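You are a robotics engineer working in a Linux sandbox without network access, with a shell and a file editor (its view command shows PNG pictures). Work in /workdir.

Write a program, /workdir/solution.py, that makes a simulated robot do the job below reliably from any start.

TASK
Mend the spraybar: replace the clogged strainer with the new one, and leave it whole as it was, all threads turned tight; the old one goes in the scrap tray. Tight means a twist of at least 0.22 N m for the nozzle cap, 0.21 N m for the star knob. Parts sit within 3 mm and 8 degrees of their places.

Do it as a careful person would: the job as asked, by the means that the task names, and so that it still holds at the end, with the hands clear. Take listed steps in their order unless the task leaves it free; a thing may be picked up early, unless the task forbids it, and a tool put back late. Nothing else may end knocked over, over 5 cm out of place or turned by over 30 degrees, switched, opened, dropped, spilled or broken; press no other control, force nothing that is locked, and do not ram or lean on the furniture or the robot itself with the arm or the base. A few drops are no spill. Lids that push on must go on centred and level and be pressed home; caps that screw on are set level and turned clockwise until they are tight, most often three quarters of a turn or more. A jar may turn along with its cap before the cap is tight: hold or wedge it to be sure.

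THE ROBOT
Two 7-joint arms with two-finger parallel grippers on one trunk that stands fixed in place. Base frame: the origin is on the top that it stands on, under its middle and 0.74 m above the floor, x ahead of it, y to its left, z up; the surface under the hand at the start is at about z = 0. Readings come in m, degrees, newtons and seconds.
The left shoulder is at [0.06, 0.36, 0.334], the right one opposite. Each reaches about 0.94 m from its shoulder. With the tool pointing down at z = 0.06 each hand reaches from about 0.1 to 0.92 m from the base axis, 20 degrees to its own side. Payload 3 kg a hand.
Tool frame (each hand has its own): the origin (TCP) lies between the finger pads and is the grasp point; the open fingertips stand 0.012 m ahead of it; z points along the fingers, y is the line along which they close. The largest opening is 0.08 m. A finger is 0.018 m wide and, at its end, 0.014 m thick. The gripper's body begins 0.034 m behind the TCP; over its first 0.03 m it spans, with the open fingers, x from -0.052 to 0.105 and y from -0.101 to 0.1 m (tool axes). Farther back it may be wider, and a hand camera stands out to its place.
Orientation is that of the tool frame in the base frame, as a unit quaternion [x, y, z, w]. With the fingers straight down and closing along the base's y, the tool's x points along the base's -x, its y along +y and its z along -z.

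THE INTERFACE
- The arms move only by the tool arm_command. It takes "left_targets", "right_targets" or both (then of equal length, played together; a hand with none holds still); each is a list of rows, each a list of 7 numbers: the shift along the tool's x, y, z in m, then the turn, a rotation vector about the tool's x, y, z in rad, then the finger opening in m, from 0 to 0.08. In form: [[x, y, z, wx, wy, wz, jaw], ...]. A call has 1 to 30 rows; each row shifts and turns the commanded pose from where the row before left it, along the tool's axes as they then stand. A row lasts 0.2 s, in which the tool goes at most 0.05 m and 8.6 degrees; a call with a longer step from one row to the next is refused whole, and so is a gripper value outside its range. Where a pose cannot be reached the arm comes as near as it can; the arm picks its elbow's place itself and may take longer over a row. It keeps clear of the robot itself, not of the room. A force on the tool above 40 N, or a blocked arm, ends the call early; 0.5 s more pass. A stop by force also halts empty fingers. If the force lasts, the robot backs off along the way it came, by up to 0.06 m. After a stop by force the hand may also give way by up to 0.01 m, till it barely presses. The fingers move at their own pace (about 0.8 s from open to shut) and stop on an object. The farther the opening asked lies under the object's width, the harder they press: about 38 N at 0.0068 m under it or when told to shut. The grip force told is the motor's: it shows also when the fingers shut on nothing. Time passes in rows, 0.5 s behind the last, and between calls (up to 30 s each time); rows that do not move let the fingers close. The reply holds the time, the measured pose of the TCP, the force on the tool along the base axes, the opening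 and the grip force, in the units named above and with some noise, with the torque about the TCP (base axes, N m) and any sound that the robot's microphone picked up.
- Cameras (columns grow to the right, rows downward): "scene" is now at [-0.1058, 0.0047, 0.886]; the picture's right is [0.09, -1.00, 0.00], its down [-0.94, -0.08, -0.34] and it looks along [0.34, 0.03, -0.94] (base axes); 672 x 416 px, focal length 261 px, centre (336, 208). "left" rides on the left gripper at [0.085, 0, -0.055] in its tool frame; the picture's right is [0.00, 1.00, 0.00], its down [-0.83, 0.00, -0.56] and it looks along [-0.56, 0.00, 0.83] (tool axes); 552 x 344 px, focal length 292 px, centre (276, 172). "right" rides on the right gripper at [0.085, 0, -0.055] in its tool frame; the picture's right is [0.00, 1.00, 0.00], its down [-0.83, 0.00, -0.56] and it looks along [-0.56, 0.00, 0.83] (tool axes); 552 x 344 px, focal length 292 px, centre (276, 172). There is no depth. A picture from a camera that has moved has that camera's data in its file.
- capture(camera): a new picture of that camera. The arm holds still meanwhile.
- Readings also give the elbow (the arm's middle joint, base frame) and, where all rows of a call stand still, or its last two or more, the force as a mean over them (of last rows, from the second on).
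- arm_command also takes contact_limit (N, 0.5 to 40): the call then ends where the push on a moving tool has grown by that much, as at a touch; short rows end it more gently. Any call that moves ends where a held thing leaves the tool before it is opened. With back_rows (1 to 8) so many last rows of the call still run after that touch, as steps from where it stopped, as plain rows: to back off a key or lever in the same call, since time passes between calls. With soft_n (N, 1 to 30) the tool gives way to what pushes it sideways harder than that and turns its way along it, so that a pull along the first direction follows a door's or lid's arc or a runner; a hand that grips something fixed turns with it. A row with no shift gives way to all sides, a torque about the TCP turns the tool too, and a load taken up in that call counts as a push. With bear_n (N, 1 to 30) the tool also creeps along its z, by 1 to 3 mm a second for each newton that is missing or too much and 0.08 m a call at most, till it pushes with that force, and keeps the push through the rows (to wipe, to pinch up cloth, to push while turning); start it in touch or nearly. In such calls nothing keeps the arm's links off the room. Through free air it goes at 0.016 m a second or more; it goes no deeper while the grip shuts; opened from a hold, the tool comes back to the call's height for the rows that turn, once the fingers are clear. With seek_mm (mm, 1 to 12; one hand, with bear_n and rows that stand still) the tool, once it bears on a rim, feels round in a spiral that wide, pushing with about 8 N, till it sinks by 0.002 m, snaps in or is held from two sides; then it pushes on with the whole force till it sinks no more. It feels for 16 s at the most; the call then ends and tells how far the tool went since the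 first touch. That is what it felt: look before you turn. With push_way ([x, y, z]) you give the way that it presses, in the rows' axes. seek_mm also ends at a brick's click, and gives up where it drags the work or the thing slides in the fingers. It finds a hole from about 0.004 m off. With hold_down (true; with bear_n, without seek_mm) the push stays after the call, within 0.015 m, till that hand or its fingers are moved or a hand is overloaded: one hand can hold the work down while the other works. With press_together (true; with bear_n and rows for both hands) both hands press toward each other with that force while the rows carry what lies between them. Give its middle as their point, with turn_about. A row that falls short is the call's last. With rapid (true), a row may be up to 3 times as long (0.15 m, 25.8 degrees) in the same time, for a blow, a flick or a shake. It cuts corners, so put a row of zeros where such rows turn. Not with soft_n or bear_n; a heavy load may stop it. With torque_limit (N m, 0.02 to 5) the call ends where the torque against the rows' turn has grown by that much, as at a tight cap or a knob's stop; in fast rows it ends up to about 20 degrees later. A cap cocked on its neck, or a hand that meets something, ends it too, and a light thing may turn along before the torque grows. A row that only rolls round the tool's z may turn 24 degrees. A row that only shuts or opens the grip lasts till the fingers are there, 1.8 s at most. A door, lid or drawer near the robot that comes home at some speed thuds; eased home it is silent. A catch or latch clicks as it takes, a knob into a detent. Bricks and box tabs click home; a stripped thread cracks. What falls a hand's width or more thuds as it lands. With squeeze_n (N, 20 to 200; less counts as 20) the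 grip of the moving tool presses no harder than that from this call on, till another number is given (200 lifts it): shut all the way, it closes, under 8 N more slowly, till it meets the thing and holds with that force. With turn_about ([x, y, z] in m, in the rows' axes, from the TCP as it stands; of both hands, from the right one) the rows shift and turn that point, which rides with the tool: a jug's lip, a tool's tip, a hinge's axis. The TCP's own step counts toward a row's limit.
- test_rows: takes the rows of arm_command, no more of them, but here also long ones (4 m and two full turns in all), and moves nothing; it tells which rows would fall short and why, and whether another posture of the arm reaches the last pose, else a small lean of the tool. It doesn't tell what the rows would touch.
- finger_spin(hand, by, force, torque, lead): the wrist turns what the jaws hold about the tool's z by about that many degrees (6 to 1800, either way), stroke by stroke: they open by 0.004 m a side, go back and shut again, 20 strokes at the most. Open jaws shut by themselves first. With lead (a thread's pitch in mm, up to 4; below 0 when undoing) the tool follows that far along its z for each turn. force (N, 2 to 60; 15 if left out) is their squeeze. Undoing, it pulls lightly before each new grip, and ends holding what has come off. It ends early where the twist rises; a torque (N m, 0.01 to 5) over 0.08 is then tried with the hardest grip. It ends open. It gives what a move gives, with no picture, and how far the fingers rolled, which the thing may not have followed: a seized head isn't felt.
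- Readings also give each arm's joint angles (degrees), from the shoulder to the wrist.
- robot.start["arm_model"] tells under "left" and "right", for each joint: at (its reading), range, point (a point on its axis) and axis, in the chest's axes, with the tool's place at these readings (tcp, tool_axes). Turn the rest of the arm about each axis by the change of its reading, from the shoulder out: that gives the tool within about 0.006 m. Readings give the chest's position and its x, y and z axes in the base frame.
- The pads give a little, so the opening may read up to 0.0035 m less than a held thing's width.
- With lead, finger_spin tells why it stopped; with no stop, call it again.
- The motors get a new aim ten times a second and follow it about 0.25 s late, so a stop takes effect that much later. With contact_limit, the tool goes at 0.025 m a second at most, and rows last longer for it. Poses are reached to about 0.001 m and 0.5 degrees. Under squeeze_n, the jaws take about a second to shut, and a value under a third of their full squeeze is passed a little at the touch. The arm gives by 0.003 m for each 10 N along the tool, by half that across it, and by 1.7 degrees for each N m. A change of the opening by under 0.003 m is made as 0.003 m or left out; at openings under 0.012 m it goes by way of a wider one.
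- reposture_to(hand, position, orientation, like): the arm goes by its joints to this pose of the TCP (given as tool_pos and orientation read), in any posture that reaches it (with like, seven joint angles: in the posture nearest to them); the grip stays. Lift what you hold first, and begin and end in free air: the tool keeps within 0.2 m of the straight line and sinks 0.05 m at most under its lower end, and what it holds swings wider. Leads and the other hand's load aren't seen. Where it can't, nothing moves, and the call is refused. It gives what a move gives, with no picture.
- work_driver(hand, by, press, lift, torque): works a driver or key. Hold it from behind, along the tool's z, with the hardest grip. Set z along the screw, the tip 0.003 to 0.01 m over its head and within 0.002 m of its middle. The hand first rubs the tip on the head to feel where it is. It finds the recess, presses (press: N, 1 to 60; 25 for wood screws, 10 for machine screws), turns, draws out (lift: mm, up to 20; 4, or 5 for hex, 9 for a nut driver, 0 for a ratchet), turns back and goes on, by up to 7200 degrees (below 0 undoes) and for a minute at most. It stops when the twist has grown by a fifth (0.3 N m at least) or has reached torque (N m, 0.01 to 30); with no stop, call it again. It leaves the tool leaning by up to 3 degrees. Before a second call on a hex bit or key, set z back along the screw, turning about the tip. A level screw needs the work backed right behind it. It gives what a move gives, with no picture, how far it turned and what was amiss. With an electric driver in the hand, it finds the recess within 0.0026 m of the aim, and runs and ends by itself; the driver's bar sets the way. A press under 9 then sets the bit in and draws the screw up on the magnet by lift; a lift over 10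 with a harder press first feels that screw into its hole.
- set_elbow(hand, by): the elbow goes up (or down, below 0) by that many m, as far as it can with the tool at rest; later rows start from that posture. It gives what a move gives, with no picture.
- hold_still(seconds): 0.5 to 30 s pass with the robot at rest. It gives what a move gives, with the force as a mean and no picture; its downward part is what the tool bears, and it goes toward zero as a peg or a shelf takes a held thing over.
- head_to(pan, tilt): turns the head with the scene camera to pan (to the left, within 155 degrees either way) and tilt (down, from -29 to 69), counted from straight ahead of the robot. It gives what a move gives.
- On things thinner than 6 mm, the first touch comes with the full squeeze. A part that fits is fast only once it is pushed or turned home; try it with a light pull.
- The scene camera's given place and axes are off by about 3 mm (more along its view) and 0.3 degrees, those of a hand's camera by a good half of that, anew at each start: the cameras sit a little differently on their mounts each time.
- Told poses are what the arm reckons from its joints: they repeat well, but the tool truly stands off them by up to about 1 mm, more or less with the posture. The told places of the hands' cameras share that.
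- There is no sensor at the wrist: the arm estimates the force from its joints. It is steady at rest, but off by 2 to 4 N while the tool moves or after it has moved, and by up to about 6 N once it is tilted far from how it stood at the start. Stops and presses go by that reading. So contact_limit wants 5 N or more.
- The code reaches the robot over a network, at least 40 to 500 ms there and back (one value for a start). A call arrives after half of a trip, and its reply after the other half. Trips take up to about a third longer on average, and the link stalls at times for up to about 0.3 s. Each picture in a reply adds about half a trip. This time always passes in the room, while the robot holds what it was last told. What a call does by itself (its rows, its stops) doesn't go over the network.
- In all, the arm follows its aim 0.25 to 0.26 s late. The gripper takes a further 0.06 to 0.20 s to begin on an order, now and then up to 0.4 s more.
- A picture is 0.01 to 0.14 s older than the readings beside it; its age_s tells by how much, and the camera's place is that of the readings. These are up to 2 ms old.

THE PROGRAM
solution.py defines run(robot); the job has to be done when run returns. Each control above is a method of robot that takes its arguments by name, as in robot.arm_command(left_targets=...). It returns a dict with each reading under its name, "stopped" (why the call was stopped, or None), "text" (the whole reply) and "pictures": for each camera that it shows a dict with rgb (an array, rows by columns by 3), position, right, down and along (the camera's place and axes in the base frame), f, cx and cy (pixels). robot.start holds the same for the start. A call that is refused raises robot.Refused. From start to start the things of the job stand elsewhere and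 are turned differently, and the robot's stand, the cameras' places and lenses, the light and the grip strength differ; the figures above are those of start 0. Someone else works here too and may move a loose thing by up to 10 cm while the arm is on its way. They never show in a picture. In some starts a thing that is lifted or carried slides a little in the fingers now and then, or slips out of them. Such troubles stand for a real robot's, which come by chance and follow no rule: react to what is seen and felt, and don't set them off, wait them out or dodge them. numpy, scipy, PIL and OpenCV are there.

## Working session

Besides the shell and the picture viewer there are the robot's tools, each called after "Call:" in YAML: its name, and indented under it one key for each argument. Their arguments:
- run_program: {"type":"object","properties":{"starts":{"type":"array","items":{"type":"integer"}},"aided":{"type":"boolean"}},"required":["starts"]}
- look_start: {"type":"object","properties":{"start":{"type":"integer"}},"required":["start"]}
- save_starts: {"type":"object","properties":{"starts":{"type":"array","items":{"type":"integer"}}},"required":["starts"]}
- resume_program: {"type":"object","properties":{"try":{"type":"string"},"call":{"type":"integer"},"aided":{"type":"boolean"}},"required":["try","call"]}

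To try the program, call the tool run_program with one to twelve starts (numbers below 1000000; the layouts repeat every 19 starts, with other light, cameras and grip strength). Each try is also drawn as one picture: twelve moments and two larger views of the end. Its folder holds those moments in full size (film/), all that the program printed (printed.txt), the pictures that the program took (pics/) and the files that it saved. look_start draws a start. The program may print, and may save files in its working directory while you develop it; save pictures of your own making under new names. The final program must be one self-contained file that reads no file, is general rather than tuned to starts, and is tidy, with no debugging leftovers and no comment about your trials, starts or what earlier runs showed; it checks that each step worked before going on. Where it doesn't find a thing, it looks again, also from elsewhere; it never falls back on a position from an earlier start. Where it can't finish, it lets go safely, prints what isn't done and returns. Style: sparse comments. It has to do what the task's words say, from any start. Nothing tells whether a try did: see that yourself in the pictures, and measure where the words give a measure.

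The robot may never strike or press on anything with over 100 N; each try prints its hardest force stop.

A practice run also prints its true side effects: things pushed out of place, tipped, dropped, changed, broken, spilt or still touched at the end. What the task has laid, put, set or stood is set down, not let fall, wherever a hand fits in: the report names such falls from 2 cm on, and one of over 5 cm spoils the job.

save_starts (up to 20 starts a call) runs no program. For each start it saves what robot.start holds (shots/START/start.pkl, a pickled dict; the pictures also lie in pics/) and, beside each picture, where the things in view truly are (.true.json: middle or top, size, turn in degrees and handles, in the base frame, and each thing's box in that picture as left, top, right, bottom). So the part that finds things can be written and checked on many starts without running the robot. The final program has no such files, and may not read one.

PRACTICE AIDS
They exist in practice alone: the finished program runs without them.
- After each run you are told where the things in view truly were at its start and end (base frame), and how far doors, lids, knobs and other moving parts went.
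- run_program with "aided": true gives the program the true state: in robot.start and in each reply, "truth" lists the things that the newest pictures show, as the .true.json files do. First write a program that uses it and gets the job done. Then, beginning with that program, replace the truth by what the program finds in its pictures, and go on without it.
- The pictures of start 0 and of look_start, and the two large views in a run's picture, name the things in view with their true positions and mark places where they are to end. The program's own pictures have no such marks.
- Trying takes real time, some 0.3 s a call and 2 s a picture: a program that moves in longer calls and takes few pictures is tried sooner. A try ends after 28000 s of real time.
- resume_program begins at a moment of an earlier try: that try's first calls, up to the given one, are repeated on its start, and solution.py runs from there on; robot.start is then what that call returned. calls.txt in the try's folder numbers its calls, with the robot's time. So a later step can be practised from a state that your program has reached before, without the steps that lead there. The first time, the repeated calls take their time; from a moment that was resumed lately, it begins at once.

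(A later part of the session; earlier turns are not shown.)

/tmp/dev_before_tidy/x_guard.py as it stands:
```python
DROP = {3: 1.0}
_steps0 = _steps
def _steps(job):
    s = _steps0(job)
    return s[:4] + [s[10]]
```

```bash
cd /workdir; cut -c1-220 runs/056_start19/log.txt | head -120; cat dev/x_guard.py; cat dev/log.py
```

```text
[0    0] == STEP 0 find the spraybar
[16   30] spot tray True [ 0.21  -0.334  0.   ] 
[16   30] spot block True [0.202 0.295 0.   ] 
[16   30] spot new strainer True [0.201 0.362 0.   ] 
[16   30] == STEP 1 take off the right knob
[30   54] calibrated left [ 2.1 -0.3  2.4] [ 0.21   -0.1889  0.096 ]
[37   61]    spin -1080 z 0.1118 -> 0.1160 ['fingers rolled: -950.0']
[42  131]    spin -1080 z 0.1157 -> 0.1190 ['fingers rolled: -900.0']
[47  210]    spin -1080 z 0.1193 -> 0.1245 ['fingers rolled: -360.0', 'stopped: it has come off its thread and is still held']
[54  242]    ? test (row 8: the arm would meet the robot's body; short by 0.018 m and 2.0 degrees; another posture of the arm reac
[55  242]    ? test (row 8: the arm would meet the robot's body; short by 0.018 m and 2.0 degrees; another posture of the arm reac
[56  242]    ? test (row 8: the arm would meet the robot's body; short by 0.017 m and 2.0 degrees; another posture of the arm reac
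[60  249] hold right knob l [ 0.32  -0.22   0.032] yaw 20 tilt 0 roll 0 op 0.0313 dz 0.0 err [-0.3  0.1 -0.5] lean 0/0
[66  257] spot right knob True [ 0.319 -0.221  0.001] err [ 0.7  0.8 -1. ] lean 0/0
[66  257] == STEP 2 take off the left knob
[85  295] calibrated right [-2.9 -1.   0.5] [0.2105 0.188  0.096 ]
[89  299]    spin -1080 z 0.1121 -> 0.1160 ['fingers rolled: -930.0']
[91  366]    spin -1080 z 0.1149 -> 0.1180 ['fingers rolled: -900.0']
[93  441]    spin -1080 z 0.1181 -> 0.1250 ['fingers rolled: -360.0', 'stopped: it has come off its thread and is still held']
[105  492] hold left knob r [0.34  0.3   0.033] yaw -29 tilt 0 roll 0 op 0.0310 dz 2.4 err [-1.3 -0.2  0.4] lean 0/0
[114  503] spot left knob True [0.34  0.301 0.   ] err [-1.   0.3  0. ] lean 0/0
[114  503] == STEP 3 take off the guard
[116  508] hover guard ('r [ 0.21  -0.001  0.133] yaw 90 tilt 0 roll -0', 'jaw 0.062', '', '')
[131  529] hold guard r [ 0.441 -0.499  0.032] yaw 90 tilt 0 roll 0 op 0.0499 dz 0.3 err [-0.  -0.4  0.5] lean 0/0
[140  541] spot guard True [ 0.44  -0.502  0.   ] err [ 0.1 -0.   0. ] lean 0/0
[140  541] == FIT
[142  544] hover guard ('r [ 0.44  -0.502  0.051] yaw 90 tilt 0 roll 0', 'jaw 0.062', '', '')
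[143  544] spot guard True [ 0.44  -0.502  0.   ] err [0.1 0.  0. ] lean 0/0
[154  555] DROPPED guard [ 0.2736 -0.0827  0.1299]
[154  563] PRINT the guard slipped out
[164  579] gauge 3 [0.268 0.015 0.   ] -> 0.81 [ 0.267 -0.077  0.016] [0.007 0.609 0.793] err [ 1.  -0.4 -1.3] lean 38/37
[164  579] gauge 3 [0.268 0.015 0.   ] -> 0.42 [ 0.274 -0.077  0.02 ] [0.02  0.065 0.998] err [-2.1 -0.1 -7.3] lean 4/37
[164  579] spot_guard True [ 0.27  -0.077  0.014] yaw 92.6 err [ 1.  -0.4 -1.3] lean 12/37
[166  598] hover guard ('r [ 0.274 -0.086  0.066] yaw 93 tilt -1 roll 12', 'jaw 0.057', 'TIGHT', 'relay')
[167  598] spot guard False
[176  615] gauge 3 [ 0.271 -0.078  0.   ] -> 0.93 [ 0.267 -0.077  0.016] [-0.002  0.643  0.766] err [ 0.5 -0.2 -1.5] lean 40/37
[176  615] gauge 3 [ 0.271 -0.078  0.   ] -> 0.59 [ 0.275 -0.077  0.024] [ 0.    -0.065  0.998] err [ -2.8  -0.  -11.4] lean 4/37
[176  615] spot_guard True [ 0.27  -0.077  0.015] yaw 92.2 err [ 0.5 -0.2 -1.5] lean 12/37
[178  635] hover guard ('r [ 0.274 -0.086  0.067] yaw 92 tilt -0 roll 12', 'jaw 0.057', 'TIGHT', 'relay')
[179  635] spot guard False
[186  643]    ! follow move ['stopped in row 1 (right hand): the force on the tool passed its limit at 41 N (the reading']
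[186  643]      F [-1.2, -0.5, 1.6] [0.05, 0.13, -0.05] r [ 0.275 -0.086  0.031] yaw 92 tilt -0 roll 12 -> [0.277, -0.0853, 0.0416] 
[187  646] PRINT the guard slipped out
[197  664] gauge 3 [ 0.285 -0.074  0.   ] -> 0.93 [ 0.28  -0.075  0.015] [-0.002  0.643  0.766] err [ 0.1  0.2 -0.8] lean 40/37
[197  664] gauge 3 [ 0.285 -0.074  0.   ] -> 0.48 [ 0.287 -0.075  0.022] [ 0.    -0.022  1.   ] err [-1.8 -0.2 -8.9] lean 1/37
[197  664] spot_guard True [ 0.283 -0.075  0.014] yaw 90.8 err [ 0.1  0.2 -0.8] lean 12/37
[199  683] hover guard ('r [ 0.289 -0.099  0.068] yaw 91 tilt -0 roll 12', 'jaw 0.057', 'TIGHT', 'relay')
[200  683] spot guard False
[209  701] gauge 3 [ 0.286 -0.162  0.   ] -> 0.94 [ 0.28  -0.075  0.016] [0.    0.643 0.766] err [ 0.2  0.4 -1.1] lean 40/37
[209  701] gauge 3 [ 0.286 -0.162  0.   ] -> 0.45 [0.285 0.016 0.021] [-0.005  0.     1.   ] err [ -0.  -90.6  -8.3] lean 0/37
[209  701] spot_guard True [ 0.283 -0.075  0.014] yaw 90.9 err [ 0.2  0.4 -1.1] lean 12/37
[211  720] hover guard ('r [ 0.288 -0.1    0.069] yaw 91 tilt -0 roll 12', 'jaw 0.057', 'TIGHT', 'relay')
[212  720] spot guard False
[219  728]    ! follow move ['stopped in row 1 (right hand): the force on the tool passed its limit at 40 N (the reading']
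[219  728]      F [2.5, -0.2, -3.2] [0.03, 0.53, 0.17] r [ 0.288 -0.1    0.034] yaw 91 tilt -0 roll 12 -> [0.2897, -0.0994, 0.0418] 
[230  747] gauge 3 [ 0.288 -0.074  0.   ] -> 0.96 [ 0.288 -0.074  0.   ] [-0.002 -0.022  1.   ] err [-0.2 -0.1 -0.3] lean 1/0
[230  747] gauge 3 [ 0.288 -0.074  0.   ] -> 0.72 [ 0.288 -0.074  0.012] [ 0.    -0.131  0.991] err [  0.5  -0.1 -11.9] lean 8/0
[230  747] spot_guard True [ 0.288 -0.074  0.   ] yaw 90.5 err [-0.3 -0.1  0. ] lean 0/0
[232  766] hover guard ('r [ 0.289 -0.089  0.05 ] yaw 91 tilt -0 roll -0', 'jaw 0.057', 'TIGHT', 'relay')
[233  766] spot guard True [ 0.289 -0.074  0.   ] err [-0.7 -0.1  0. ] lean 0/0
[241  776] hold guard r [ 0.289 -0.089  0.03 ] yaw 91 tilt -0 roll -0 op 0.0496 dz 0.6 err [ 0.1 -1.6  0.7] lean 0/0
[247  786] hold guard r [ 0.441 -0.518  0.032] yaw 91 tilt -0 roll 0 op 0.0496 dz 7.8 err [ 0.6 -2.   0.9] lean 2/3
[254  795] spot guard True [ 0.441 -0.501  0.   ] err [0.1 0.1 0. ] lean 0/0
[256  798] hover guard ('r [ 0.441 -0.502  0.051] yaw 91 tilt -0 roll -0', 'jaw 0.062', '', '')
[257  798] spot guard True [ 0.441 -0.501  0.   ] err [0.4 0.1 0. ] lean 0/0
[266  815] hold guard r [ 0.21  -0.002  0.138] yaw 90 tilt -0 roll -0 op 0.0496 dz 0.7 err [-0.3 -0.4  0.2] lean 0/0
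[275  827] on seat guard True dz -0.6 err [ 0.7 -0.6  0.6] lean 0/0
[277  829] hover guard ('r [0.211 0.    0.132] yaw 90 tilt -0 roll 0', 'jaw 0.062', '', '')
[291  839] DROPPED guard [ 0.2962 -0.1129  0.0986]
[291  846] PRINT the guard slipped out
[301  864] gauge 3 [ 0.301 -0.117  0.   ] -> 0.95 [ 0.3   -0.118 -0.001] [-0.004  0.     1.   ] err [-0.3 -0.1  0.6] lean 0/0
[301  864] gauge 3 [ 0.301 -0.117  0.   ] -> 0.66 [ 0.298 -0.118  0.01 ] [0.    0.216 0.976] err [ 0.1  0.3 -9.5] lean 12/0
[301  864] spot_guard True [ 0.3   -0.118 -0.   ] yaw 95.5 err [-0.3 -0.1  0. ] lean 0/0
[301  864] == FIT
[309  898] hover guard ('l [ 0.315 -0.257  0.051] yaw -84 tilt -0 roll -0', 'jaw 0.057', 'TIGHT', 'relay')
[310  898] spot guard True [ 0.301 -0.12   0.   ] err [-0.8  2.4  0. ] lean 0/0
[319  909] hold guard l [ 0.315 -0.261  0.029] yaw -84 tilt -0 roll -0 op 0.0499 dz 0.3 err [ 0.7  1.1 -1.3] lean 1/1
[325  921] hold guard l [0.434 0.357 0.033] yaw -84 tilt 1 roll -0 op 0.0499 dz 7.1 err [ 0.1  0.8 -1.9] lean 3/3
[334  932] spot guard True [0.42  0.499 0.   ] err [-0.3  1.8  0. ] lean 0/0
[336  936] hover guard ('l [0.42  0.499 0.05 ] yaw -84 tilt -0 roll -0', 'jaw 0.062', '', '')
[337  936] spot guard True [0.42  0.502 0.   ] err [ 0.1 -1.1  0. ] lean 0/0
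[349  956] hold guard l [0.209 0.001 0.137] yaw -90 tilt -0 roll 0 op 0.0499 dz -1.9 err [ 0.1 -0.3 -1.8] lean 0/0
[355  966] lowered guard short by 2.2
[358  969] on seat guard True dz 2.4 err [-0.3 -0.6 -2.4] lean 0/0
[360  971] hover guard ('l [ 0.211 -0.001  0.133] yaw -90 tilt -0 roll 0', 'jaw 0.062', '', '')
[374  992] hold guard l [0.442 0.499 0.031] yaw -90 tilt -0 roll -0 op 0.0499 dz -2.5 err [ 0.1 -0.8 -2.2] lean 0/0
[381 1001] spot guard True [0.44 0.5  0.  ] err [-0.1 -1.4  0. ] lean 0/0
[381 1001] == FIT
[383 1004] hover guard ('l [0.44  0.5   0.051] yaw -90 tilt -0 roll 0', 'jaw 0.062', '', '')
[384 1004] spot guard True [0.44 0.5  0.  ] err [-0.1 -1.4  0. ] lean 0/0
[395 1016] DROPPED guard [0.3242 0.1492 0.2466]
[395 1023] PRINT the guard slipped out
[406 1040] gauge 3 [0.286 0.147 0.   ] -> 0.92 [0.286 0.147 0.001] [0.006 0.    1.   ] err [ 0.4  0.4 -0.9] lean 0/0
[406 1040] gauge 3 [0.286 0.147 0.   ] -> 0.69 [0.286 0.147 0.007] [0.034 0.    0.999] err [ 0.1  0.1 -6.9] lean 2/0
[406 1040] spot_guard True [0.286 0.147 0.   ] yaw 96.4 err [0.4 0.4 0. ] lean 0/0
[406 1040] spot block True [0.196 0.289 0.   ] err [1.1 0.  0. ] lean 0/0
[408 1061] hover guard ('l [0.29  0.102 0.051] yaw -84 tilt -0 roll -0', 'jaw 0.057', 'TIGHT', 'relay')
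[409 1061] spot guard True [0.286 0.145 0.   ] err [-0.3  1.6  0. ] lean 0/0
[416 1070] hold guard l [0.291 0.101 0.03 ] yaw -83 tilt 0 roll 0 op 0.0496 dz -1.2 err [ 0.5  0.3 -1.7] lean 0/0
[422 1080] hold guard l [0.444 0.455 0.032] yaw -83 tilt -0 roll -0 op 0.0496 dz -1.4 err [-0.3  0.7 -1.4] lean 0/0
[431 1091] spot guard True [0.44  0.499 0.   ] err [-0.3  2.   0. ] lean 0/0
[433 1095] hover guard ('l [0.44  0.499 0.051] yaw -84 tilt -0 roll 0', 'jaw 0.062', '', '')
[434 1095] spot guard True [0.44  0.502 0.   ] err [ 0.2 -1.1  0. ] lean 0/0
[445 1114] hold guard l [0.21  0.    0.136] yaw -90 tilt -0 roll 0 op 0.0496 dz -2.1 err [-0.1 -1.2 -2.9] lean 0/0
[454 1127] on seat guard True dz 2.2 err [-0.3 -0.6 -2.2] lean 0/0
[456 1129] hover guard ('l [ 0.21  -0.     0.132] yaw -90 tilt -1 roll -0', 'jaw 0.062', '', '')
[470 1139] DROPPED guard [0.2967 0.1121 0.098 ]
[470 1146] PRINT the guard slipped out
[481 1165] gauge 3 [0.295 0.114 0.   ] -> 0.91 [0.299 0.11  0.012] [ 0.006 -0.442  0.897] err [ 0.6  1.  -2. ] lean 26/23
[481 1165] gauge 3 [0.295 0.114 0.   ] -> 0.62 [0.293 0.111 0.02 ] [-0.002  0.022  1.   ] err [  4.2  -0.  -11.3] lean 1/23
[481 1165] spot_guard True [0.298 0.11  0.011] yaw 90.5 err [ 0.6  1.  -2. ] lean 12/23
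[489 1200] hover guard ('r [0.293 0.24  0.063] yaw 90 tilt -0 roll -12', 'jaw 0.057', 'TIGHT', '')
[490 1200] spot guard False
[499 1217] gauge 3 [0.298 0.023 0.   ] -> 0.95 [0.3   0.111 0.01 ] [-0.002 -0.403  0.915] err [ 0.2 -0.4 -0.7] lean 24/23
[499 1217] gauge 3 [0.298 0.023 0.   ] -> 0.69 [0.294 0.111 0.02 ] [ 0.005 -0.044  0.999] err [  3.1  -0.3 -11. ] lean 3/23
[499 1217] spot_guard True [0.298 0.111 0.01 ] yaw 90.6 err [ 0.2 -0.4 -0.7] lean 12/23
[501 1235] hover guard ('r [0.294 0.237 0.063] yaw 90 tilt -0 roll -12', 'jaw 0.057', 'TIGHT', '')
[502 1235] spot guard False
[511 1246] hold guard r [0.293 0.236 0.04 ] yaw 91 tilt 0 roll -12 op 0.0505 dz 6.3 err [-0.7  0.4 -1.6] lean 12/22
[519 1257] hold guard r [ 0.381 -0.43   0.035] yaw 61 tilt 3 roll -0 op 0.0496 dz 15.8 err [ 0.3  1.2 -0.9] lean 1/3
def PLAN(job, steps):
    def off():
        _S['drop'] = job.rng.uniform(0.05, 0.4); job.bring(job.guard, None); _S['drop'] = None
    def on(drop):
        _S['drop'] = job.rng.uniform(0.55, 0.9) if drop else None
        _log('== FIT'); job.fit(job.guard); _S['drop'] = None
    return steps[:4] + [('on', partial(on, True))] + [('off', off), ('on', partial(on, False)), ('off0', partial(job.bring, job.guard, None)), ('on', partial(on, True))] * 2


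import pickle, sys, time, traceback, os, re
np.set_printoptions(precision=4, suppress=True, linewidth=250)
_LOG = open('log.txt', 'w')
_print = print
def print(*a, **kw):
    _print(*a, **kw)
    if 'file' not in kw: _log('PRINT', *a)
_S = dict(job=None, calls=0, drop=None, keep=True)
_TRUE = {'right knob': 'star knob', 'left knob': 'star knob', 'guard': 'nozzle guard', 'cap': 'nozzle cap', 'tip': 'brass tip',
         'clogged strainer': 'clogged strainer', 'new strainer': 'new strainer', 'tray': 'scrap tray', 'block': 'strainer block'}
def _log(*a):
    print('[%d %4.0f]' % (_S['calls'], max(arm.reply['t'] for arm in _S['job'].arms)), *a, file=_LOG, flush=True)
def _truth(part, middle):
    c = [t for t in _S.get('truth') or [] if t['name'] == _TRUE[part.name] and 'centre' in t]
    return min(c, key=lambda t: np.linalg.norm(t['centre'] - middle), default=None)
def _cmp(part, foot, axes):
    m = foot + axes[:, 2] * part.kind.height / 2; t = _truth(part, m)
    lean = '%.0f' % np.degrees(np.arccos(np.clip(axes[2, 2], -1, 1)))
    return 'lean ' + lean if t is None else 'err %s lean %s/%s' % (((t['centre'] - m) * 1e3).round(1), lean, t['tilt'])
class _Robot:
    def __init__(self, robot): self._r = robot; self.start = robot.start; self.Refused = robot.Refused
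    def __getattr__(self, name):
        def call(**kw):
            job = _S['job']
            if name == 'arm_command' and _S['drop'] is not None and job.held and sys._getframe(3).f_code.co_name == 'go':
                key = job.arm.name + '_targets'; rows = kw[key]
                if len(rows) > 5:
                    k = max(2, int(_S['drop'] * len(rows))); _S['drop'] = None
                    self._r.arm_command(**{key: rows[:k] + [[0.0] * 6 + [job.arm.opening + 0.01]] * 2}); _S['calls'] += 1
                    r = self._r.arm_command(**{key: [[0.0] * 7]}); _S['calls'] += 1
                    _log('DROPPED', job.held.name, np.array(r[job.arm.name + '_tool_pos']))
                    return dict(r, stopped='dropped')
            r = getattr(self._r, name)(**kw); _S['calls'] += 1
            if name == 'capture':
                arm = job.arms[kw['camera'] == 'left']; _S['truth'] = r.get('truth')
                why = sys._getframe(2).f_code.co_name
                r['state'] = dict(q=arm.q, p=arm.p, R=arm.R, opening=arm.opening, gain=arm.gain, mount=arm.mount, held=job.held and job.held.name, hold=job.hold and tuple(job.hold),
                                  parts={q.name: (q.foot, q.axes, q.mounted, q.seat) for q in job.room.parts}, bar=(job.bar, job.bar_axes))
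                pickle.dump(r, open('s%03d_%s.pkl' % (_S['calls'], why), 'wb'))
            elif name == 'test_rows':
                if 'fall short' in r['text']: _log('   ? test', r['text'][r['text'].find('('):][:110])
            else:
                odd = [l[:90] for l in r['text'].split('\n') if not l.startswith(('t:', 'left_', 'right_', 'chest', 'head pan', 'left joints', 'right joints', 'stops so far', 'hardest press', 'strokes'))]
                if name == 'finger_spin': _log('   spin', kw['by'], 'z %.4f -> %.4f' % (job.arm.p[2], r[kw['hand'] + '_tool_pos'][2]), odd)
                elif odd and not (sys._getframe(4).f_code.co_name == 'lower' and 'as much as was asked' in odd[0] and len(odd) == 1):
                    _log('   !', *(sys._getframe(k).f_code.co_name for k in (3, 4)), odd)
                    if 'passed its limit' in r['text']: _log('     F', r[job.arm.name + '_wrist_force'], r[job.arm.name + '_wrist_torque'], _pose(job.arm), '->', r[job.arm.name + '_tool_pos'], r['text'].split('\n')[0][60:330])
                    if 'leant' in r['text'] or 'blocked' in r['text']: pickle.dump(({k: v for k, v in r.items() if k != 'pictures'}, kw, job.arm.told, job.arm.q, _state(job)), open('odd%d.pk' % _S['calls'], 'wb')); _log('     q', r[job.arm.name + '_joint angles'], 'p', r[job.arm.name + '_tool_pos'], r[job.arm.name + '_elbow'])
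            return r
        return call
def _wrap(name, after):
    inner = getattr(Job, name)
    def outer(self, *a, **kw):
        out = inner(self, *a, **kw); after(self, out, *a, **kw); return out
    outer.__name__ = name
    setattr(Job, name, outer)
def _pose(arm): return '%s %s yaw %.0f tilt %.0f roll %.0f' % (arm.name[0], arm.p.round(3), heading([arm.R[1, 1], -arm.R[0, 1]]), np.degrees(np.arcsin(arm.R[2, 0])), np.degrees(np.arcsin(arm.R[2, 1])))
_wrap('spot', lambda s, out, part, views, within=0: (out or part not in (s.tray, s.block)) and _log('spot', part.name, out, *((part.foot.round(3), _cmp(part, part.foot, part.axes) if len(views) == 1 else '') if out else ())))
_wrap('spot_guard', lambda s, out, *a: _log('spot_guard', out, *((s.guard.foot.round(3), 'yaw %.1f' % heading(s.guard.axes[:, 0]), _cmp(s.guard, s.guard.foot, s.guard.axes)) if out else ())))
_gg = gauge_guard
def gauge_guard(views, edges, foot, axes):
    r = _gg(views, edges, foot, axes); _log('gauge', len(views), foot.round(3), '-> %.2f' % r[0], r[1].round(3), r[2][2].round(3), _cmp(_S['job'].guard, *r[1:])); return r
_wrap('spot_on_seat', lambda s, out, part, view: _log('on seat', part.name, out, *(('dz %.1f' % ((part.foot[2] - part.seat[2]) * 1e3), _cmp(part, part.foot, part.axes)) if out else ())))
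_wrap('look_at_hold', lambda s, out, *a: _log('hold', s.held.name, _pose(s.arm), 'op %.4f dz %.1f' % (s.arm.opening, (s.hold.foot[2] - s.held.kind.grip) * 1e3), _cmp(s.held, *s.held_pose())))
_wrap('calibrate', lambda s, out, knob: _log('calibrated', s.arm.name, s.arm.mount is not None and (s.arm.mount[:3] * 1e3).round(1), knob.seat))
_wrap('hover', lambda s, out, part, *a: _log('hover', part.name, out and (_pose(s.arm), 'jaw %.3f' % out[2], 'TIGHT' * out[3], 'relay' * (not out[4]))))
_wrap('lower', lambda s, out, part, *a: abs(out) > 0.002 and _log('lowered', part.name, 'short by %.1f' % (out * 1e3)))
_wrap('turn_over', lambda s, out, part: _log('TURNED OVER', not part.overturned, _pose(s.arm), s.arm.opening))
_wrap('drag', lambda s, out, part: _log('DRAG', part.name, out))
_wrap('drags', lambda s, out, part: _log('drags', [(m[:2].round(2).tolist(), round(min(c.min() for c in cs.values()), 1)) for m, _, _, _, cs in out[:3]]))
_wrap('seat', lambda s, out, part: out or _log('SEAT FAILED', part.name))
_wrap('tighten', lambda s, out, part: _log('tight', part.name, out))
_follow = Arm.follow
def follow(self, poses, *a, **kw):
    q0, told = self.q, self.told
    ok = _follow(self, poses, *a, **kw)
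    if ok and sys._getframe(1).f_code.co_name == 'go': _S.setdefault('ways', []).append((self.name, q0, told, poses, self.q)); pickle.dump(_S['ways'], open('ways.pk', 'wb'))
    return ok
Arm.follow = follow
def _state(job):
    P = lambda x: None if x is None else tuple(x)
    return dict(parts=[{k: (v.name if k == 'finder' and v else v) for k, v in q.__dict__.items() if k in ('foot', 'axes', 'mounted', 'seat', 'finder', 'overturned')} for q in job.room.parts],
                things={k: [tuple(p) for p in v] for k, v in job.room.things.items()}, bar=job.bar, bar_axes=job.bar_axes, bare=job.bare, arm=job.arm and job.arm.name,
                arms=[(a.gain, a.mount, a.jaw) for a in job.arms], calls=_S['calls'])
def _restore(job, st):
    arm = {a.name: a for a in job.arms}
    for q, d in zip(job.room.parts, st['parts']): q.__dict__.update(d); q.finder = arm.get(d['finder'])
    job.room.things = {k: [Prism(*p) for p in v] for k, v in st['things'].items()}
    job.bar, job.bar_axes, job.bare, job.arm = st['bar'], st['bar_axes'], st['bare'], arm[st['arm']]
    for a, (a.gain, a.mount, a.jaw) in zip(job.arms, st['arms']): pass
    _S['calls'] = st['calls']
_steps = Job.steps
def _dev_steps(job):
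    steps, first = _steps(job), 0
    if RESUME:
        _restore(job, pickle.load(open('/workdir/runs/%s/step%d.st' % RESUME, 'rb'))); first = RESUME[1]
    def do(k, name, f):
        pickle.dump(_state(job), open('step%d.st' % k, 'wb')); _log('== STEP', k, name)
        if DROP and job.rng.random() < DROP.get(k, 0): _S['drop'] = job.rng.uniform(0.15, 0.95)
        try: f()
        except Exception as e:
            if not isinstance(e, Trouble): traceback.print_exc(file=_LOG); print('CRASH', repr(e))
            raise
        _S['drop'] = None
    return PLAN(job, [(name, partial(do, k, name, f)) for k, (name, f) in enumerate(steps)][first:])
Job.steps = _dev_steps
RESUME, DROP, PLAN = None, None, lambda job, steps: steps
_run = run
def run(robot):
    init = Job.__init__
    def keep(self, r):
        _S['job'] = self; init(self, r); self.rng = np.random.default_rng(int(abs(np.sum(r.start['pictures']['scene']['position'])) * 1e6) if 'scene' in r.start['pictures'] else 0)
    Job.__init__ = keep
    t = time.process_time()
    try: _run(_Robot(robot))
    except Exception as e: traceback.print_exc(file=_LOG); print('CRASH', repr(e))
    _log('cpu %.0f s' % (time.process_time() - t))
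```

```bash
cd /workdir; cut -c1-200 runs/056_start19/log.txt | sed -n 120,260p | grep -vE "gauge|hover|spot guard"; ls runs/056_start19 | grep -v pkl; cat runs/056_start19/printed.txt | tail
```

```text
[519 1257] hold guard r [ 0.381 -0.43   0.035] yaw 61 tilt 3 roll -0 op 0.0496 dz 15.8 err [ 0.3  1.2 -0.9] lean 1/3
[525 1266] lowered guard short by -2.8
[528 1268] == FIT
[540 1284] hold guard r [ 0.288 -0.596  0.03 ] yaw 60 tilt 0 roll 0 op 0.0496 dz 0.1 err [-0.7 -0.5 -0.3] lean 0/0
[546 1288] hold guard r [ 0.348 -0.598  0.033] yaw 61 tilt 0 roll 0 op 0.0496 dz 0.3 err [-0.7 -1.  -0.3] lean 0/0
[570 1323] hold guard r [ 0.21  -0.001  0.137] yaw 90 tilt -0 roll -0 op 0.0496 dz 0.5 err [-0.4 -0.6  0.3] lean 0/0
[579 1336] on seat guard True dz -0.6 err [-0.3 -0.6  0.6] lean 0/0
[596 1365] hold guard r [ 0.439 -0.481  0.032] yaw 90 tilt 0 roll -0 op 0.0496 dz 0.5 err [-0.1 -1.5  0.8] lean 0/0
[605 1376] == FIT
[619 1391] DROPPED guard [ 0.3377 -0.1766  0.1251]
[619 1398] PRINT the guard slipped out
[629 1414] spot_guard True [ 0.326 -0.174  0.   ] yaw 91.1 err [-0.1 -0.3  0. ] lean 0/0
[656 1472] hold guard l [ 0.328 -0.273  0.031] yaw -88 tilt 0 roll -0 op 0.0496 dz -1.2 err [ 0.2  2.5 -2.5] lean 0/0
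[663 1486] hold guard l [0.441 0.404 0.032] yaw -88 tilt 1 roll 0 op 0.0499 dz 6.2 err [-0.9  2.1 -2.5] lean 2/3
[687 1522] hold guard l [ 0.21  -0.001  0.137] yaw -90 tilt -1 roll -0 op 0.0496 dz -1.8 err [-0.5 -0.9 -1.8] lean 0/0
[693 1531] lowered guard short by 2.1
[696 1534] on seat guard True dz 2.2 err [-0.3 -0.6 -2.2] lean 0/0
[699 1539] cpu 222 s
calls.txt
film
film.png
log.txt
pics
printed.txt
solution.py
step0.st
step1.st
step2.st
step3.st
ways.pk
the guard slipped out
the guard slipped out
the guard slipped out
the guard slipped out
the guard slipped out
the guard slipped out
```

View /workdir/runs/056_start19/film.png

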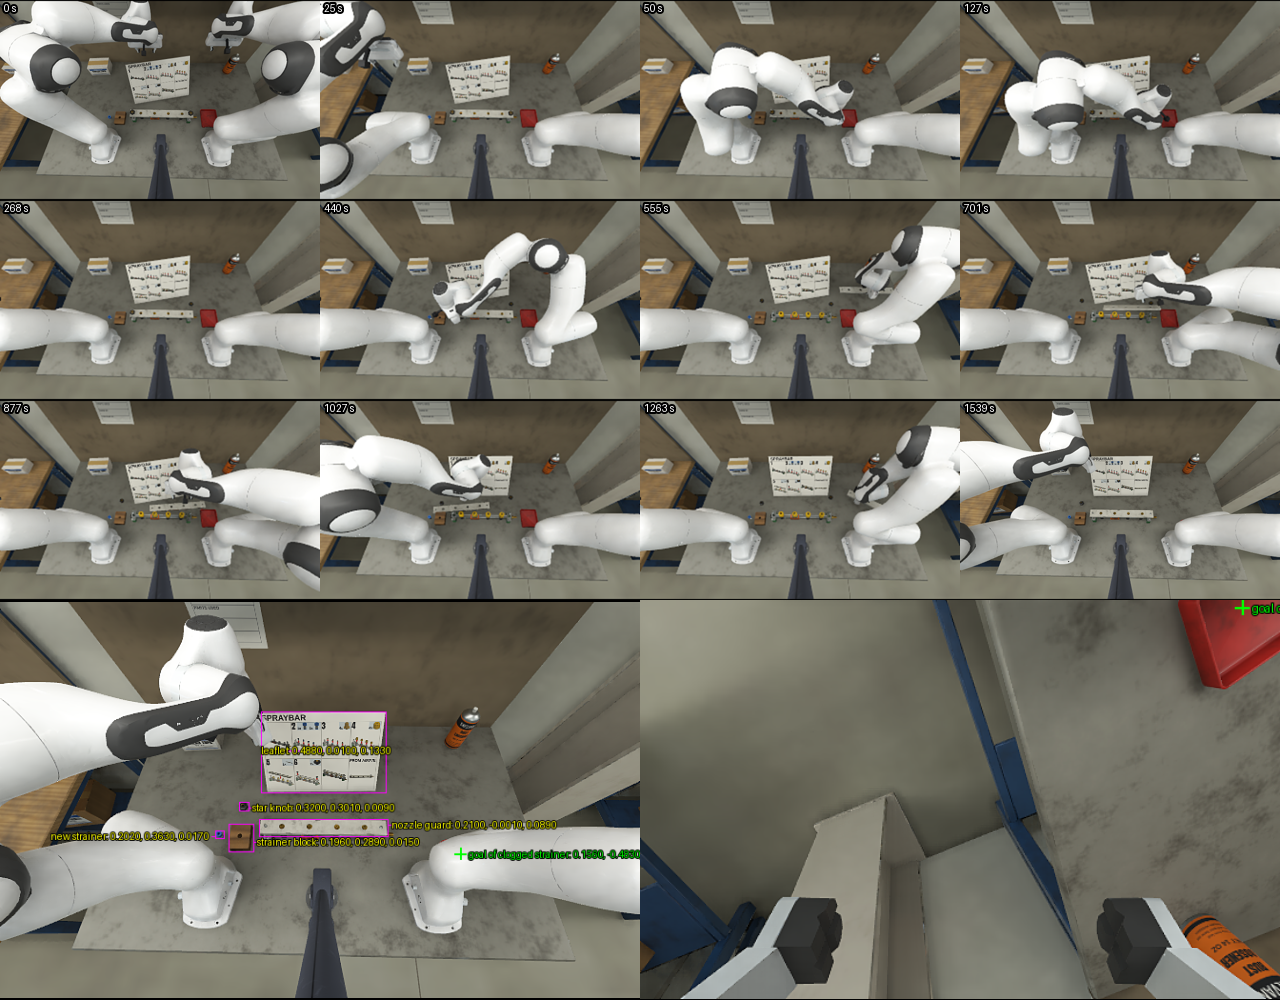

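```bash
cd /workdir; grep -n "tray" runs/056_start19/log.txt | cut -c1-200; cat dev/room.py dev/grip.py
```

```text
2:[16   30] spot tray True [ 0.21  -0.334  0.   ] 


# Points on the gripper's body, its connector, the camera with its strut, and the wrist, in the tool's frame.
ACROSS, BACK = np.linspace(-0.102, 0.102, 22), [-0.049, -0.065, -0.08, -0.095]
HAND = np.vstack([lattice(np.linspace(-0.016, 0.016, 4), ACROSS, [-0.034]),
                  lattice([-0.0235, 0.0235], ACROSS, BACK),
                  lattice([-0.01, 0.01], ACROSS[[0, -1]], BACK),
                  lattice([-0.033, -0.044, -0.054], np.linspace(-0.02, 0.02, 5), BACK),
                  lattice([-0.03, 0.03, 0.04, 0.049], [0.0], [-0.041]),
                  lattice([0.082, 0.093, 0.105], [-0.012, 0, 0.012], [-0.049]),
                  lattice(np.linspace(0.035, 0.112, 7), np.linspace(-0.02, 0.02, 4), [-0.066, -0.09]),
                  lattice([-0.025, 0.025], [-0.09], [-0.11, -0.15]),
                  *(circle(0.048, z, 12) for z in np.linspace(-0.1, -0.292, 7))])
# How far the forearm's side plate stands out toward the other arm, on its way to the wrist.
FOREARM_PLATE = np.array([0.035, 0.05, 0.06, 0.068])
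ROBOT = ('mast', 'left', 'right', 'shoulders')
DETOURS = np.array([[0.1, 0, 0], [0, -0.1, 0], [0, 0.1, 0], [-0.1, 0, 0],
                    [0.1, -0.15, 0], [0.1, 0.15, 0], [0.22, 0, 0]])


def fingers(opening):
    """Points on the fingers, for one opening or for many."""
    one = np.vstack([lattice([-0.009, 0, 0.009], [0.0, 0.014], [0.012, 0.0, -0.012]),
                     lattice([-0.0105, 0.0105], [0.026], [-0.028])])
    one = one + np.multiply.outer(opening, [[0.0, 0.5, 0.0]])
    return np.concatenate([one, one * [1, -1, 1]], -2)


def near(points, prisms, within):
    """For each prism: the points that come that near its footprint, and their level distances from it."""
    x, y, z = np.float32(points.T).copy()
    for prism in prisms:
        axes = prism.axes[:2, :2]
        extent = np.abs(axes) @ prism.half + prism.radius + within
        which = np.flatnonzero(z < prism.top + within)
        for values, middle, half in zip((y, x), prism.middle[1::-1], extent[::-1]):
            which = which[np.abs(values[which] - middle) < half]
        out = np.maximum(np.abs((points[which, :2] - prism.middle[:2]) @ axes) - prism.half, 0)
        yield prism, which, np.maximum(np.hypot(*out.T) - prism.radius, 0)


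def distance(points, prisms, beyond=0.1):
    """From each point to the nearest prism, up to `beyond`."""
    flat = points.reshape(-1, 3)
    nearest = np.full(len(flat), beyond)
    for prism, which, gap in near(flat, prisms, beyond):
        z = flat[which, 2]
        nearest[which] = np.minimum(nearest[which], np.hypot(gap, z - z.clip(prism.bottom, prism.top)))
    return nearest.reshape(points.shape[:-1])


def clearance(p, R, points, prisms):
    """Of points in the tool's frame, at each pose."""
    points = np.broadcast_to(points, (len(p), *points.shape[-2:]))
    chunks = np.array_split(np.arange(len(p)), len(p) // 1000 + 1)
    placed = (p[k, None] + points[k] @ R[k].transpose(0, 2, 1) for k in chunks)
    return np.concatenate([distance(chunk, prisms, 0.025).min(1) for chunk in placed])


def stays_true(flags):
    """Whether the flags come true and stay so to the end: a way may lead out of a tight spot, not into one."""
    return flags[flags.argmax():].all()


class Room:
    """Everything that the arms have to keep clear of."""

    def __init__(self, arms):
        self.things = {'mast': [Prism(np.zeros(3), 0.14, half=(0.058, 0.048)), Prism(np.zeros(3), 1.0, radius=0.033)]}
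        self.shoulders = {}
        for arm in arms:
            hub, parked = arm.chain.shoulder, about_z(-arm.chain.side * PARKED_JOINTS[0])
            self.things[arm.name] = [Prism(hub, 0.16, radius=0.101), Prism(hub, 0.4, radius=0.073)]
            self.shoulders[arm] = Prism(hub, 0.41, parked, (0, 0.075), 0.072, bottom=0.255)
        self.parts, self.leaflet = [], None

    def add_bar(self, origin, axes, opened=None):
        """The bar's frame has x along it, toward the left, and y toward the robot."""
        def prism(x, y, top, half=(0, 0), radius=0.0, bottom=0.0):
            return Prism(origin + axes @ [x, y, 0], top, axes, half, radius, bottom)
        clamp = (0.05, (0.0125, 0.0345), 0.0), (0.056, (0, 0.024), 0.007), (0.106, (0, 0), 0.0065)
        self.things['bar'] = [prism(-0.015, 0, 0.049, (0.228, 0.0127))]
        self.things['bar'] += [prism(x, 0, *shape) for x in STUDS for shape in clamp]
        self.things['necks'] = [prism(x, 0, 0.075, radius=0.0145) for x in NOZZLES]
        self.things['nozzles'] = [prism(x, 0, top, radius=radius) for x in NOZZLES if x != opened
                                  for top, radius in ((0.09, 0.017), (0.102, 0.007))]
        # Behind the bar: stock at the back of the bench, the wall, and the shelf with its brackets.
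        self.things['back'] = [prism(0, -1 - front, top, (2, 1), bottom=bottom) for front, bottom, top in (
            (0.36, 0.0, 0.21), (0.52, 0.0, 2.0), (0.32, 0.66, 2.0), (0.42, 0.57, 2.0))]

    def add_leaflet(self, foot, axes):
        self.leaflet, (_, back, height) = (foot, axes), LEAFLET_SLOPE
        self.things['leaflet'] = [Prism(foot + axes[:, 1] * (back * step / 12 - 0.2) / 2, height * (step + 1) / 12,
                                        axes, (0.213, (0.2 + back * step / 12) / 2)) for step in range(12)]

    def prisms(self, arm=None, without=()):
        prisms = [prism for name, group in self.things.items() if name not in without for prism in group]
        prisms += [prism for other, prism in self.shoulders.items() if other is not arm and 'shoulders' not in without]
        parts = [part for part in self.parts if part.foot is not None and part not in without]
        return prisms + [prism for part in parts for prism in part.solids()]

    def loose(self, but=None):
        return [part for part in self.parts if part is not but and part.foot is not None and not part.mounted]

    def forearm_clear(self, arm, q, without):
        joints, axes = arm.chain.forward(q)[2:]
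        forearm = np.linspace(joints[:, 3], joints[:, 5], 8)
        links = np.concatenate([forearm, [joints[:, 5] + side * axes[:, 5] for side in (-0.015, 0.015)]])
        plate = forearm[-4:] - arm.chain.side * FOREARM_PLATE[:, None, None] * axes[:, 5]
        return ((distance(links, self.prisms(arm, without)).min(0) > 0.062)
                & (distance(plate, self.prisms(arm, ROBOT)).min(0) > 0.08)
                & (np.concatenate([links, plate])[..., 2].min(0) > 0.08))

    def strain(self, arm, p, R, q=None, margin=5.0):
        """A cost for the arm's posture at each pose, infinite where the arm can't go."""
        q, good = arm.chain.inverse(p, R, q, margin)
        slack = np.minimum(q - arm.chain.low, arm.chain.high - q)
        cost = np.maximum(0, 18 - slack).sum(1) / 26 + (np.abs(q[:, 4]) + np.abs(q[:, 2])) / 200
        return np.where(good & self.forearm_clear(arm, q, [arm.name]), cost, np.inf)

    @staticmethod
    def overpass(p, R, points, prisms, floor):
        """Heights for a track of poses that pass over everything, no higher than need be; or None."""
        ends = clearance(p[[0, -1]], R[[0, -1]], points, prisms) - 0.0005
        need = np.minimum(ends[0] + 0.15 * apart(p, p[0]), ends[1] + 0.15 * apart(p, p[-1])).clip(0.001, 0.016)
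        placed = p[:, None] * [1, 1, 0] + points @ R.transpose(0, 2, 1)
        flat = placed.reshape(-1, 3)
        z = floor - placed[..., 2].min(1)
        if floor > 0.03:
            z = np.maximum(z, p[[0, -1], 2].min())
        for prism, which, gap in near(flat, [prism for prism in prisms if not prism.bottom], 0.016):
            which = which[gap < need[which // len(points)]]
            np.maximum.at(z, which // len(points), prism.top + need[which // len(points)] - flat[which, 2])
        z[[0, -1]] = p[[0, -1], 2]
        z = maximum_filter1d(z, 3)
        steps = np.arange(len(z))
        z = (z - 0.025 * np.abs(steps[:, None] - steps)).max(1)
        overhangs = [prism for prism in prisms if prism.bottom]
        clear = distance(placed + z[:, None, None] * UP, overhangs, 0.02).min(1) >= need
        return z if z.max() < 0.37 and clear.all() else None

    def ways(self, arm, p1, R1, points, prisms, floor):
        """Ways to the pose, direct or by a place where there is room to turn; the low and short ones first."""
        q1, p0 = arm.chain.inverse(p1, R1)[0][0], arm.told[0]
        low = max(p0[2], p1[2], 0.16) + 0.02
        detours = [*((p0 + p1) / 2 + DETOURS), *(p0 + DETOURS[:4]), *(p1 + DETOURS[:4])]
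        corners = [np.r_[p0[0], p1[1:]], np.r_[p1[0], p0[1:]]]
        others = [(via, False) for via in (None, *detours)] + [(via, True) for via in (None, *corners, *detours[:4])]
        for routes, ceiling in (([(None, False)], low), (others, np.inf)):
            tracks = []
            for route in routes:
                p, R, seeds = arm.sweep(p1, R1, q1, *route)
                z = self.overpass(p, R, points, prisms, floor)
                if z is not None and z.max() < ceiling:
                    tracks.append((z.max() + len(z) / 2000, np.c_[p[:, :2], z], R, seeds))
            for _, p, R, seeds in sorted(tracks, key=lambda track: track[0]):
                if (stays_true(np.isfinite(self.strain(arm, p, R, seeds, margin=1.0)[1:]))
                        and stays_true(self.forearm_clear(arm, arm.chain.trace(p, R, arm.q), ROBOT))):
                    yield [*zip(p, R), (p1, R1)]


YAWS = np.arange(0.0, 360.0, 15.0)
PAD = lattice([-0.009, 0.009], [-0.5, 0.5], [-0.009, 0.012])
ROLLS = (0, -12, 12, -24, 24)
LEANS = lattice(np.arange(-45, 61, 0.25), ROLLS)
LEANING = facing(0, LEANS[:, 0]) @ about_x(LEANS[:, 1])
TIPS_BELOW, HAND_BELOW = (-(LEANING[:, 2] @ points.T).min(1) for points in (fingers(0.02), HAND))


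class Hold(NamedTuple):
    """A part's foot and axes in the tool's frame."""
    foot: np.ndarray
    axes: np.ndarray

    @property
    def lean(self):
        return np.degrees(np.arccos(np.clip(-self.axes[2, 2], -1, 1)))


def clamped(part, foot, axes, p, R):
    """The hold once the jaws have centred the part between them."""
    foot, axes = R.T @ (foot - p), R.T @ axes
    height = part.kind.height / 2 if abs(axes[1, 2]) > 0.7 else np.mean(part.kind.band)
    return Hold(foot - (foot + height * axes[:, 2]) * [0, 1, 0], axes)


def grips(part, tight):
    """Poses of the tool for gripping the part, the opening to come with, and a cost for each.

    The tight ones, for cramped places, are also skewed, off centre, shallow or from end to end."""
    kind, axis = part.kind, part.axes[:, 2]
    base = heading(part.axes[:, 0] if part.standing else axis)
    tilts = (0, -8, 8, -15, 15) if part.mounted else (0, -8, 8, -15, 15, -21, 25, -27, 35, 45)
    if kind.length:
        offsets, depths = (np.linspace(-0.15, 0.15, 61), (0.008, 0.012)) if tight else ([0], [0.008])
        options = lattice([0, 180], [0], [0], offsets, depths)
    elif tight:
        options = lattice(np.arange(0, 360, 5), (*tilts, -35, 53, 60), ROLLS, (0, -0.006, 0.006), (0.005, 0.009))
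    else:
        options = lattice(YAWS if part.standing else [0, 180], tilts, [0], [0], [0.008 if part.standing else 0.004])
    yaw, tilt, roll, offset, depth = options.T
    R = part.axes @ facing(yaw) if kind.length else facing(base + yaw, tilt) @ about_x(roll)
    skew = np.abs(R[:, :, 1] @ axis)
    endwise = (skew > 0.93) & (roll == 0)
    width = np.where(endwise, kind.height, kind.width)
    p = part.foot + np.where(endwise, kind.height / 2, kind.grip - 0.008)[:, None] * axis
    p = p - R[:, :, 2] * depth[:, None] - R[:, :, 0] * offset[:, None]

    pads = PAD * np.stack([np.ones(len(p)), width, np.ones(len(p))], 1)[:, None] @ R.transpose(0, 2, 1)
    if axis[2] > -0.9:
        p += np.outer(np.maximum(0, kind.lowest - ((p - part.foot)[:, None] + pads).dot(axis).min(1)) * ~endwise, axis)
    jaw = width + (0.007 if tight else 0.012) + 0.016 * np.where(endwise, np.sqrt(1 - skew.clip(0, 1) ** 2), skew)
    floor = part.foot[2] - part.rise(part.axes) + 0.002
    p[:, 2] = np.maximum(p[:, 2], floor - (fingers(jaw) @ R[:, 2, :, None]).min((1, 2)))

    cost = 1.6 * np.abs(np.sin(np.radians(tilt))) + np.abs(roll) / 12 + 4 * np.where(endwise, 1, skew)
    if kind.length:
        return p, R, jaw, cost + 30 * np.abs(offset) + 500 * (depth - 0.008)
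    bite = np.where(endwise, 1.0, bitten(part, p, R))
    good = (endwise | (skew < 0.43)) & (bite > 0.3)
    return p[good], R[good], jaw[good], (cost + 3 * (1 - bite) + 100 * np.abs(offset))[good]


def bitten(part, p, R):
    """The share of the part's band that the worse placed of the two pads covers."""
    axis = part.axes[:, 2]
    across = R[:, :, 1] - np.outer(R[:, :, 1] @ axis, axis)
    band = part.foot + np.outer(np.linspace(*part.kind.band, 12), axis)
    shares = []
    for side in (-0.5, 0.5):
        x, _, z = ((band + (side * part.kind.width * across - p)[:, None]) @ R).transpose(2, 0, 1)
        shares.append(((np.abs(x) < 0.0075) & (np.abs(z - 0.001) < 0.0107)).mean(1))
    return np.minimum(*shares)


def touches(part):
    """Poses and openings of the tool that have the lowest fingertip on the part's top, and a cost for each."""
    if part.kind is GUARD:
        web = lattice([0, -0.09, 0.09, -0.163, 0.163], [0], [0.002 if part.overturned else GUARD.height])
        spots, yaws, jaws = part.foot + web @ part.axes.T, heading(part.axes[:, 0]) + YAWS, [0.0]
    else:
        spots, yaws, jaws = np.r_[part.middle[:2], part.prism().top][None], np.arange(0, 360, 5), (0, 0.025, 0.05, 0.08)
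    options = lattice(yaws, (0, -12, 12, -24, 24, 40), ROLLS, jaws, (-1, 1), range(len(spots)))
    yaw, tilt, roll, jaw, side, spot = options.T
    R, points = facing(yaw, tilt) @ about_x(roll), fingers(jaw)
    heights = (points * R[:, None, 2]).sum(2)
    lowest = (heights < heights.min(1, keepdims=True) + 0.0005) & (points[..., 1] * side[:, None] >= 0)
    touch = (points * lowest[..., None]).sum(1) / lowest.sum(1, keepdims=True).clip(1)
    p = spots[spot.astype(int)] - (R @ touch[..., None])[..., 0]
    cost = np.abs(tilt) / 30 + np.abs(roll) / 15 + 5 * part.standing * (tilt * roll != 0)
    return tuple(column[lowest.any(1)] for column in (p, R, jaw, cost))


def rests(part, hold, level):
    """(Cost, tool axes at no yaw, height of the TCP) for each way to put a part so held down on that level."""
    axes = LEANING @ hold.axes
    slopes = np.degrees(np.arcsin(axes[:, 2, 2].clip(-1, 1)))
    z = level + part.rise(axes) - LEANING[:, 2] @ hold.foot
    gap = np.maximum(0, np.maximum(level + TIPS_BELOW, 0.005 + HAND_BELOW) - z)
    for slope, leeway in part.kind.rests[:None if level <= TRAY_FLOOR else 1]:
        miss = np.abs(slopes - slope) / leeway
        cost = 2.6 * miss + (90 - slope) / 6 + 700 * gap + np.abs(LEANS) @ [1 / 50, 1 / 12]
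        cost[(miss > 1) | (gap > 0.006)] = np.inf
        k = cost.argmin()
        if np.isfinite(cost[k]):
            yield cost[k], LEANING[k], z[k] + gap[k]
```

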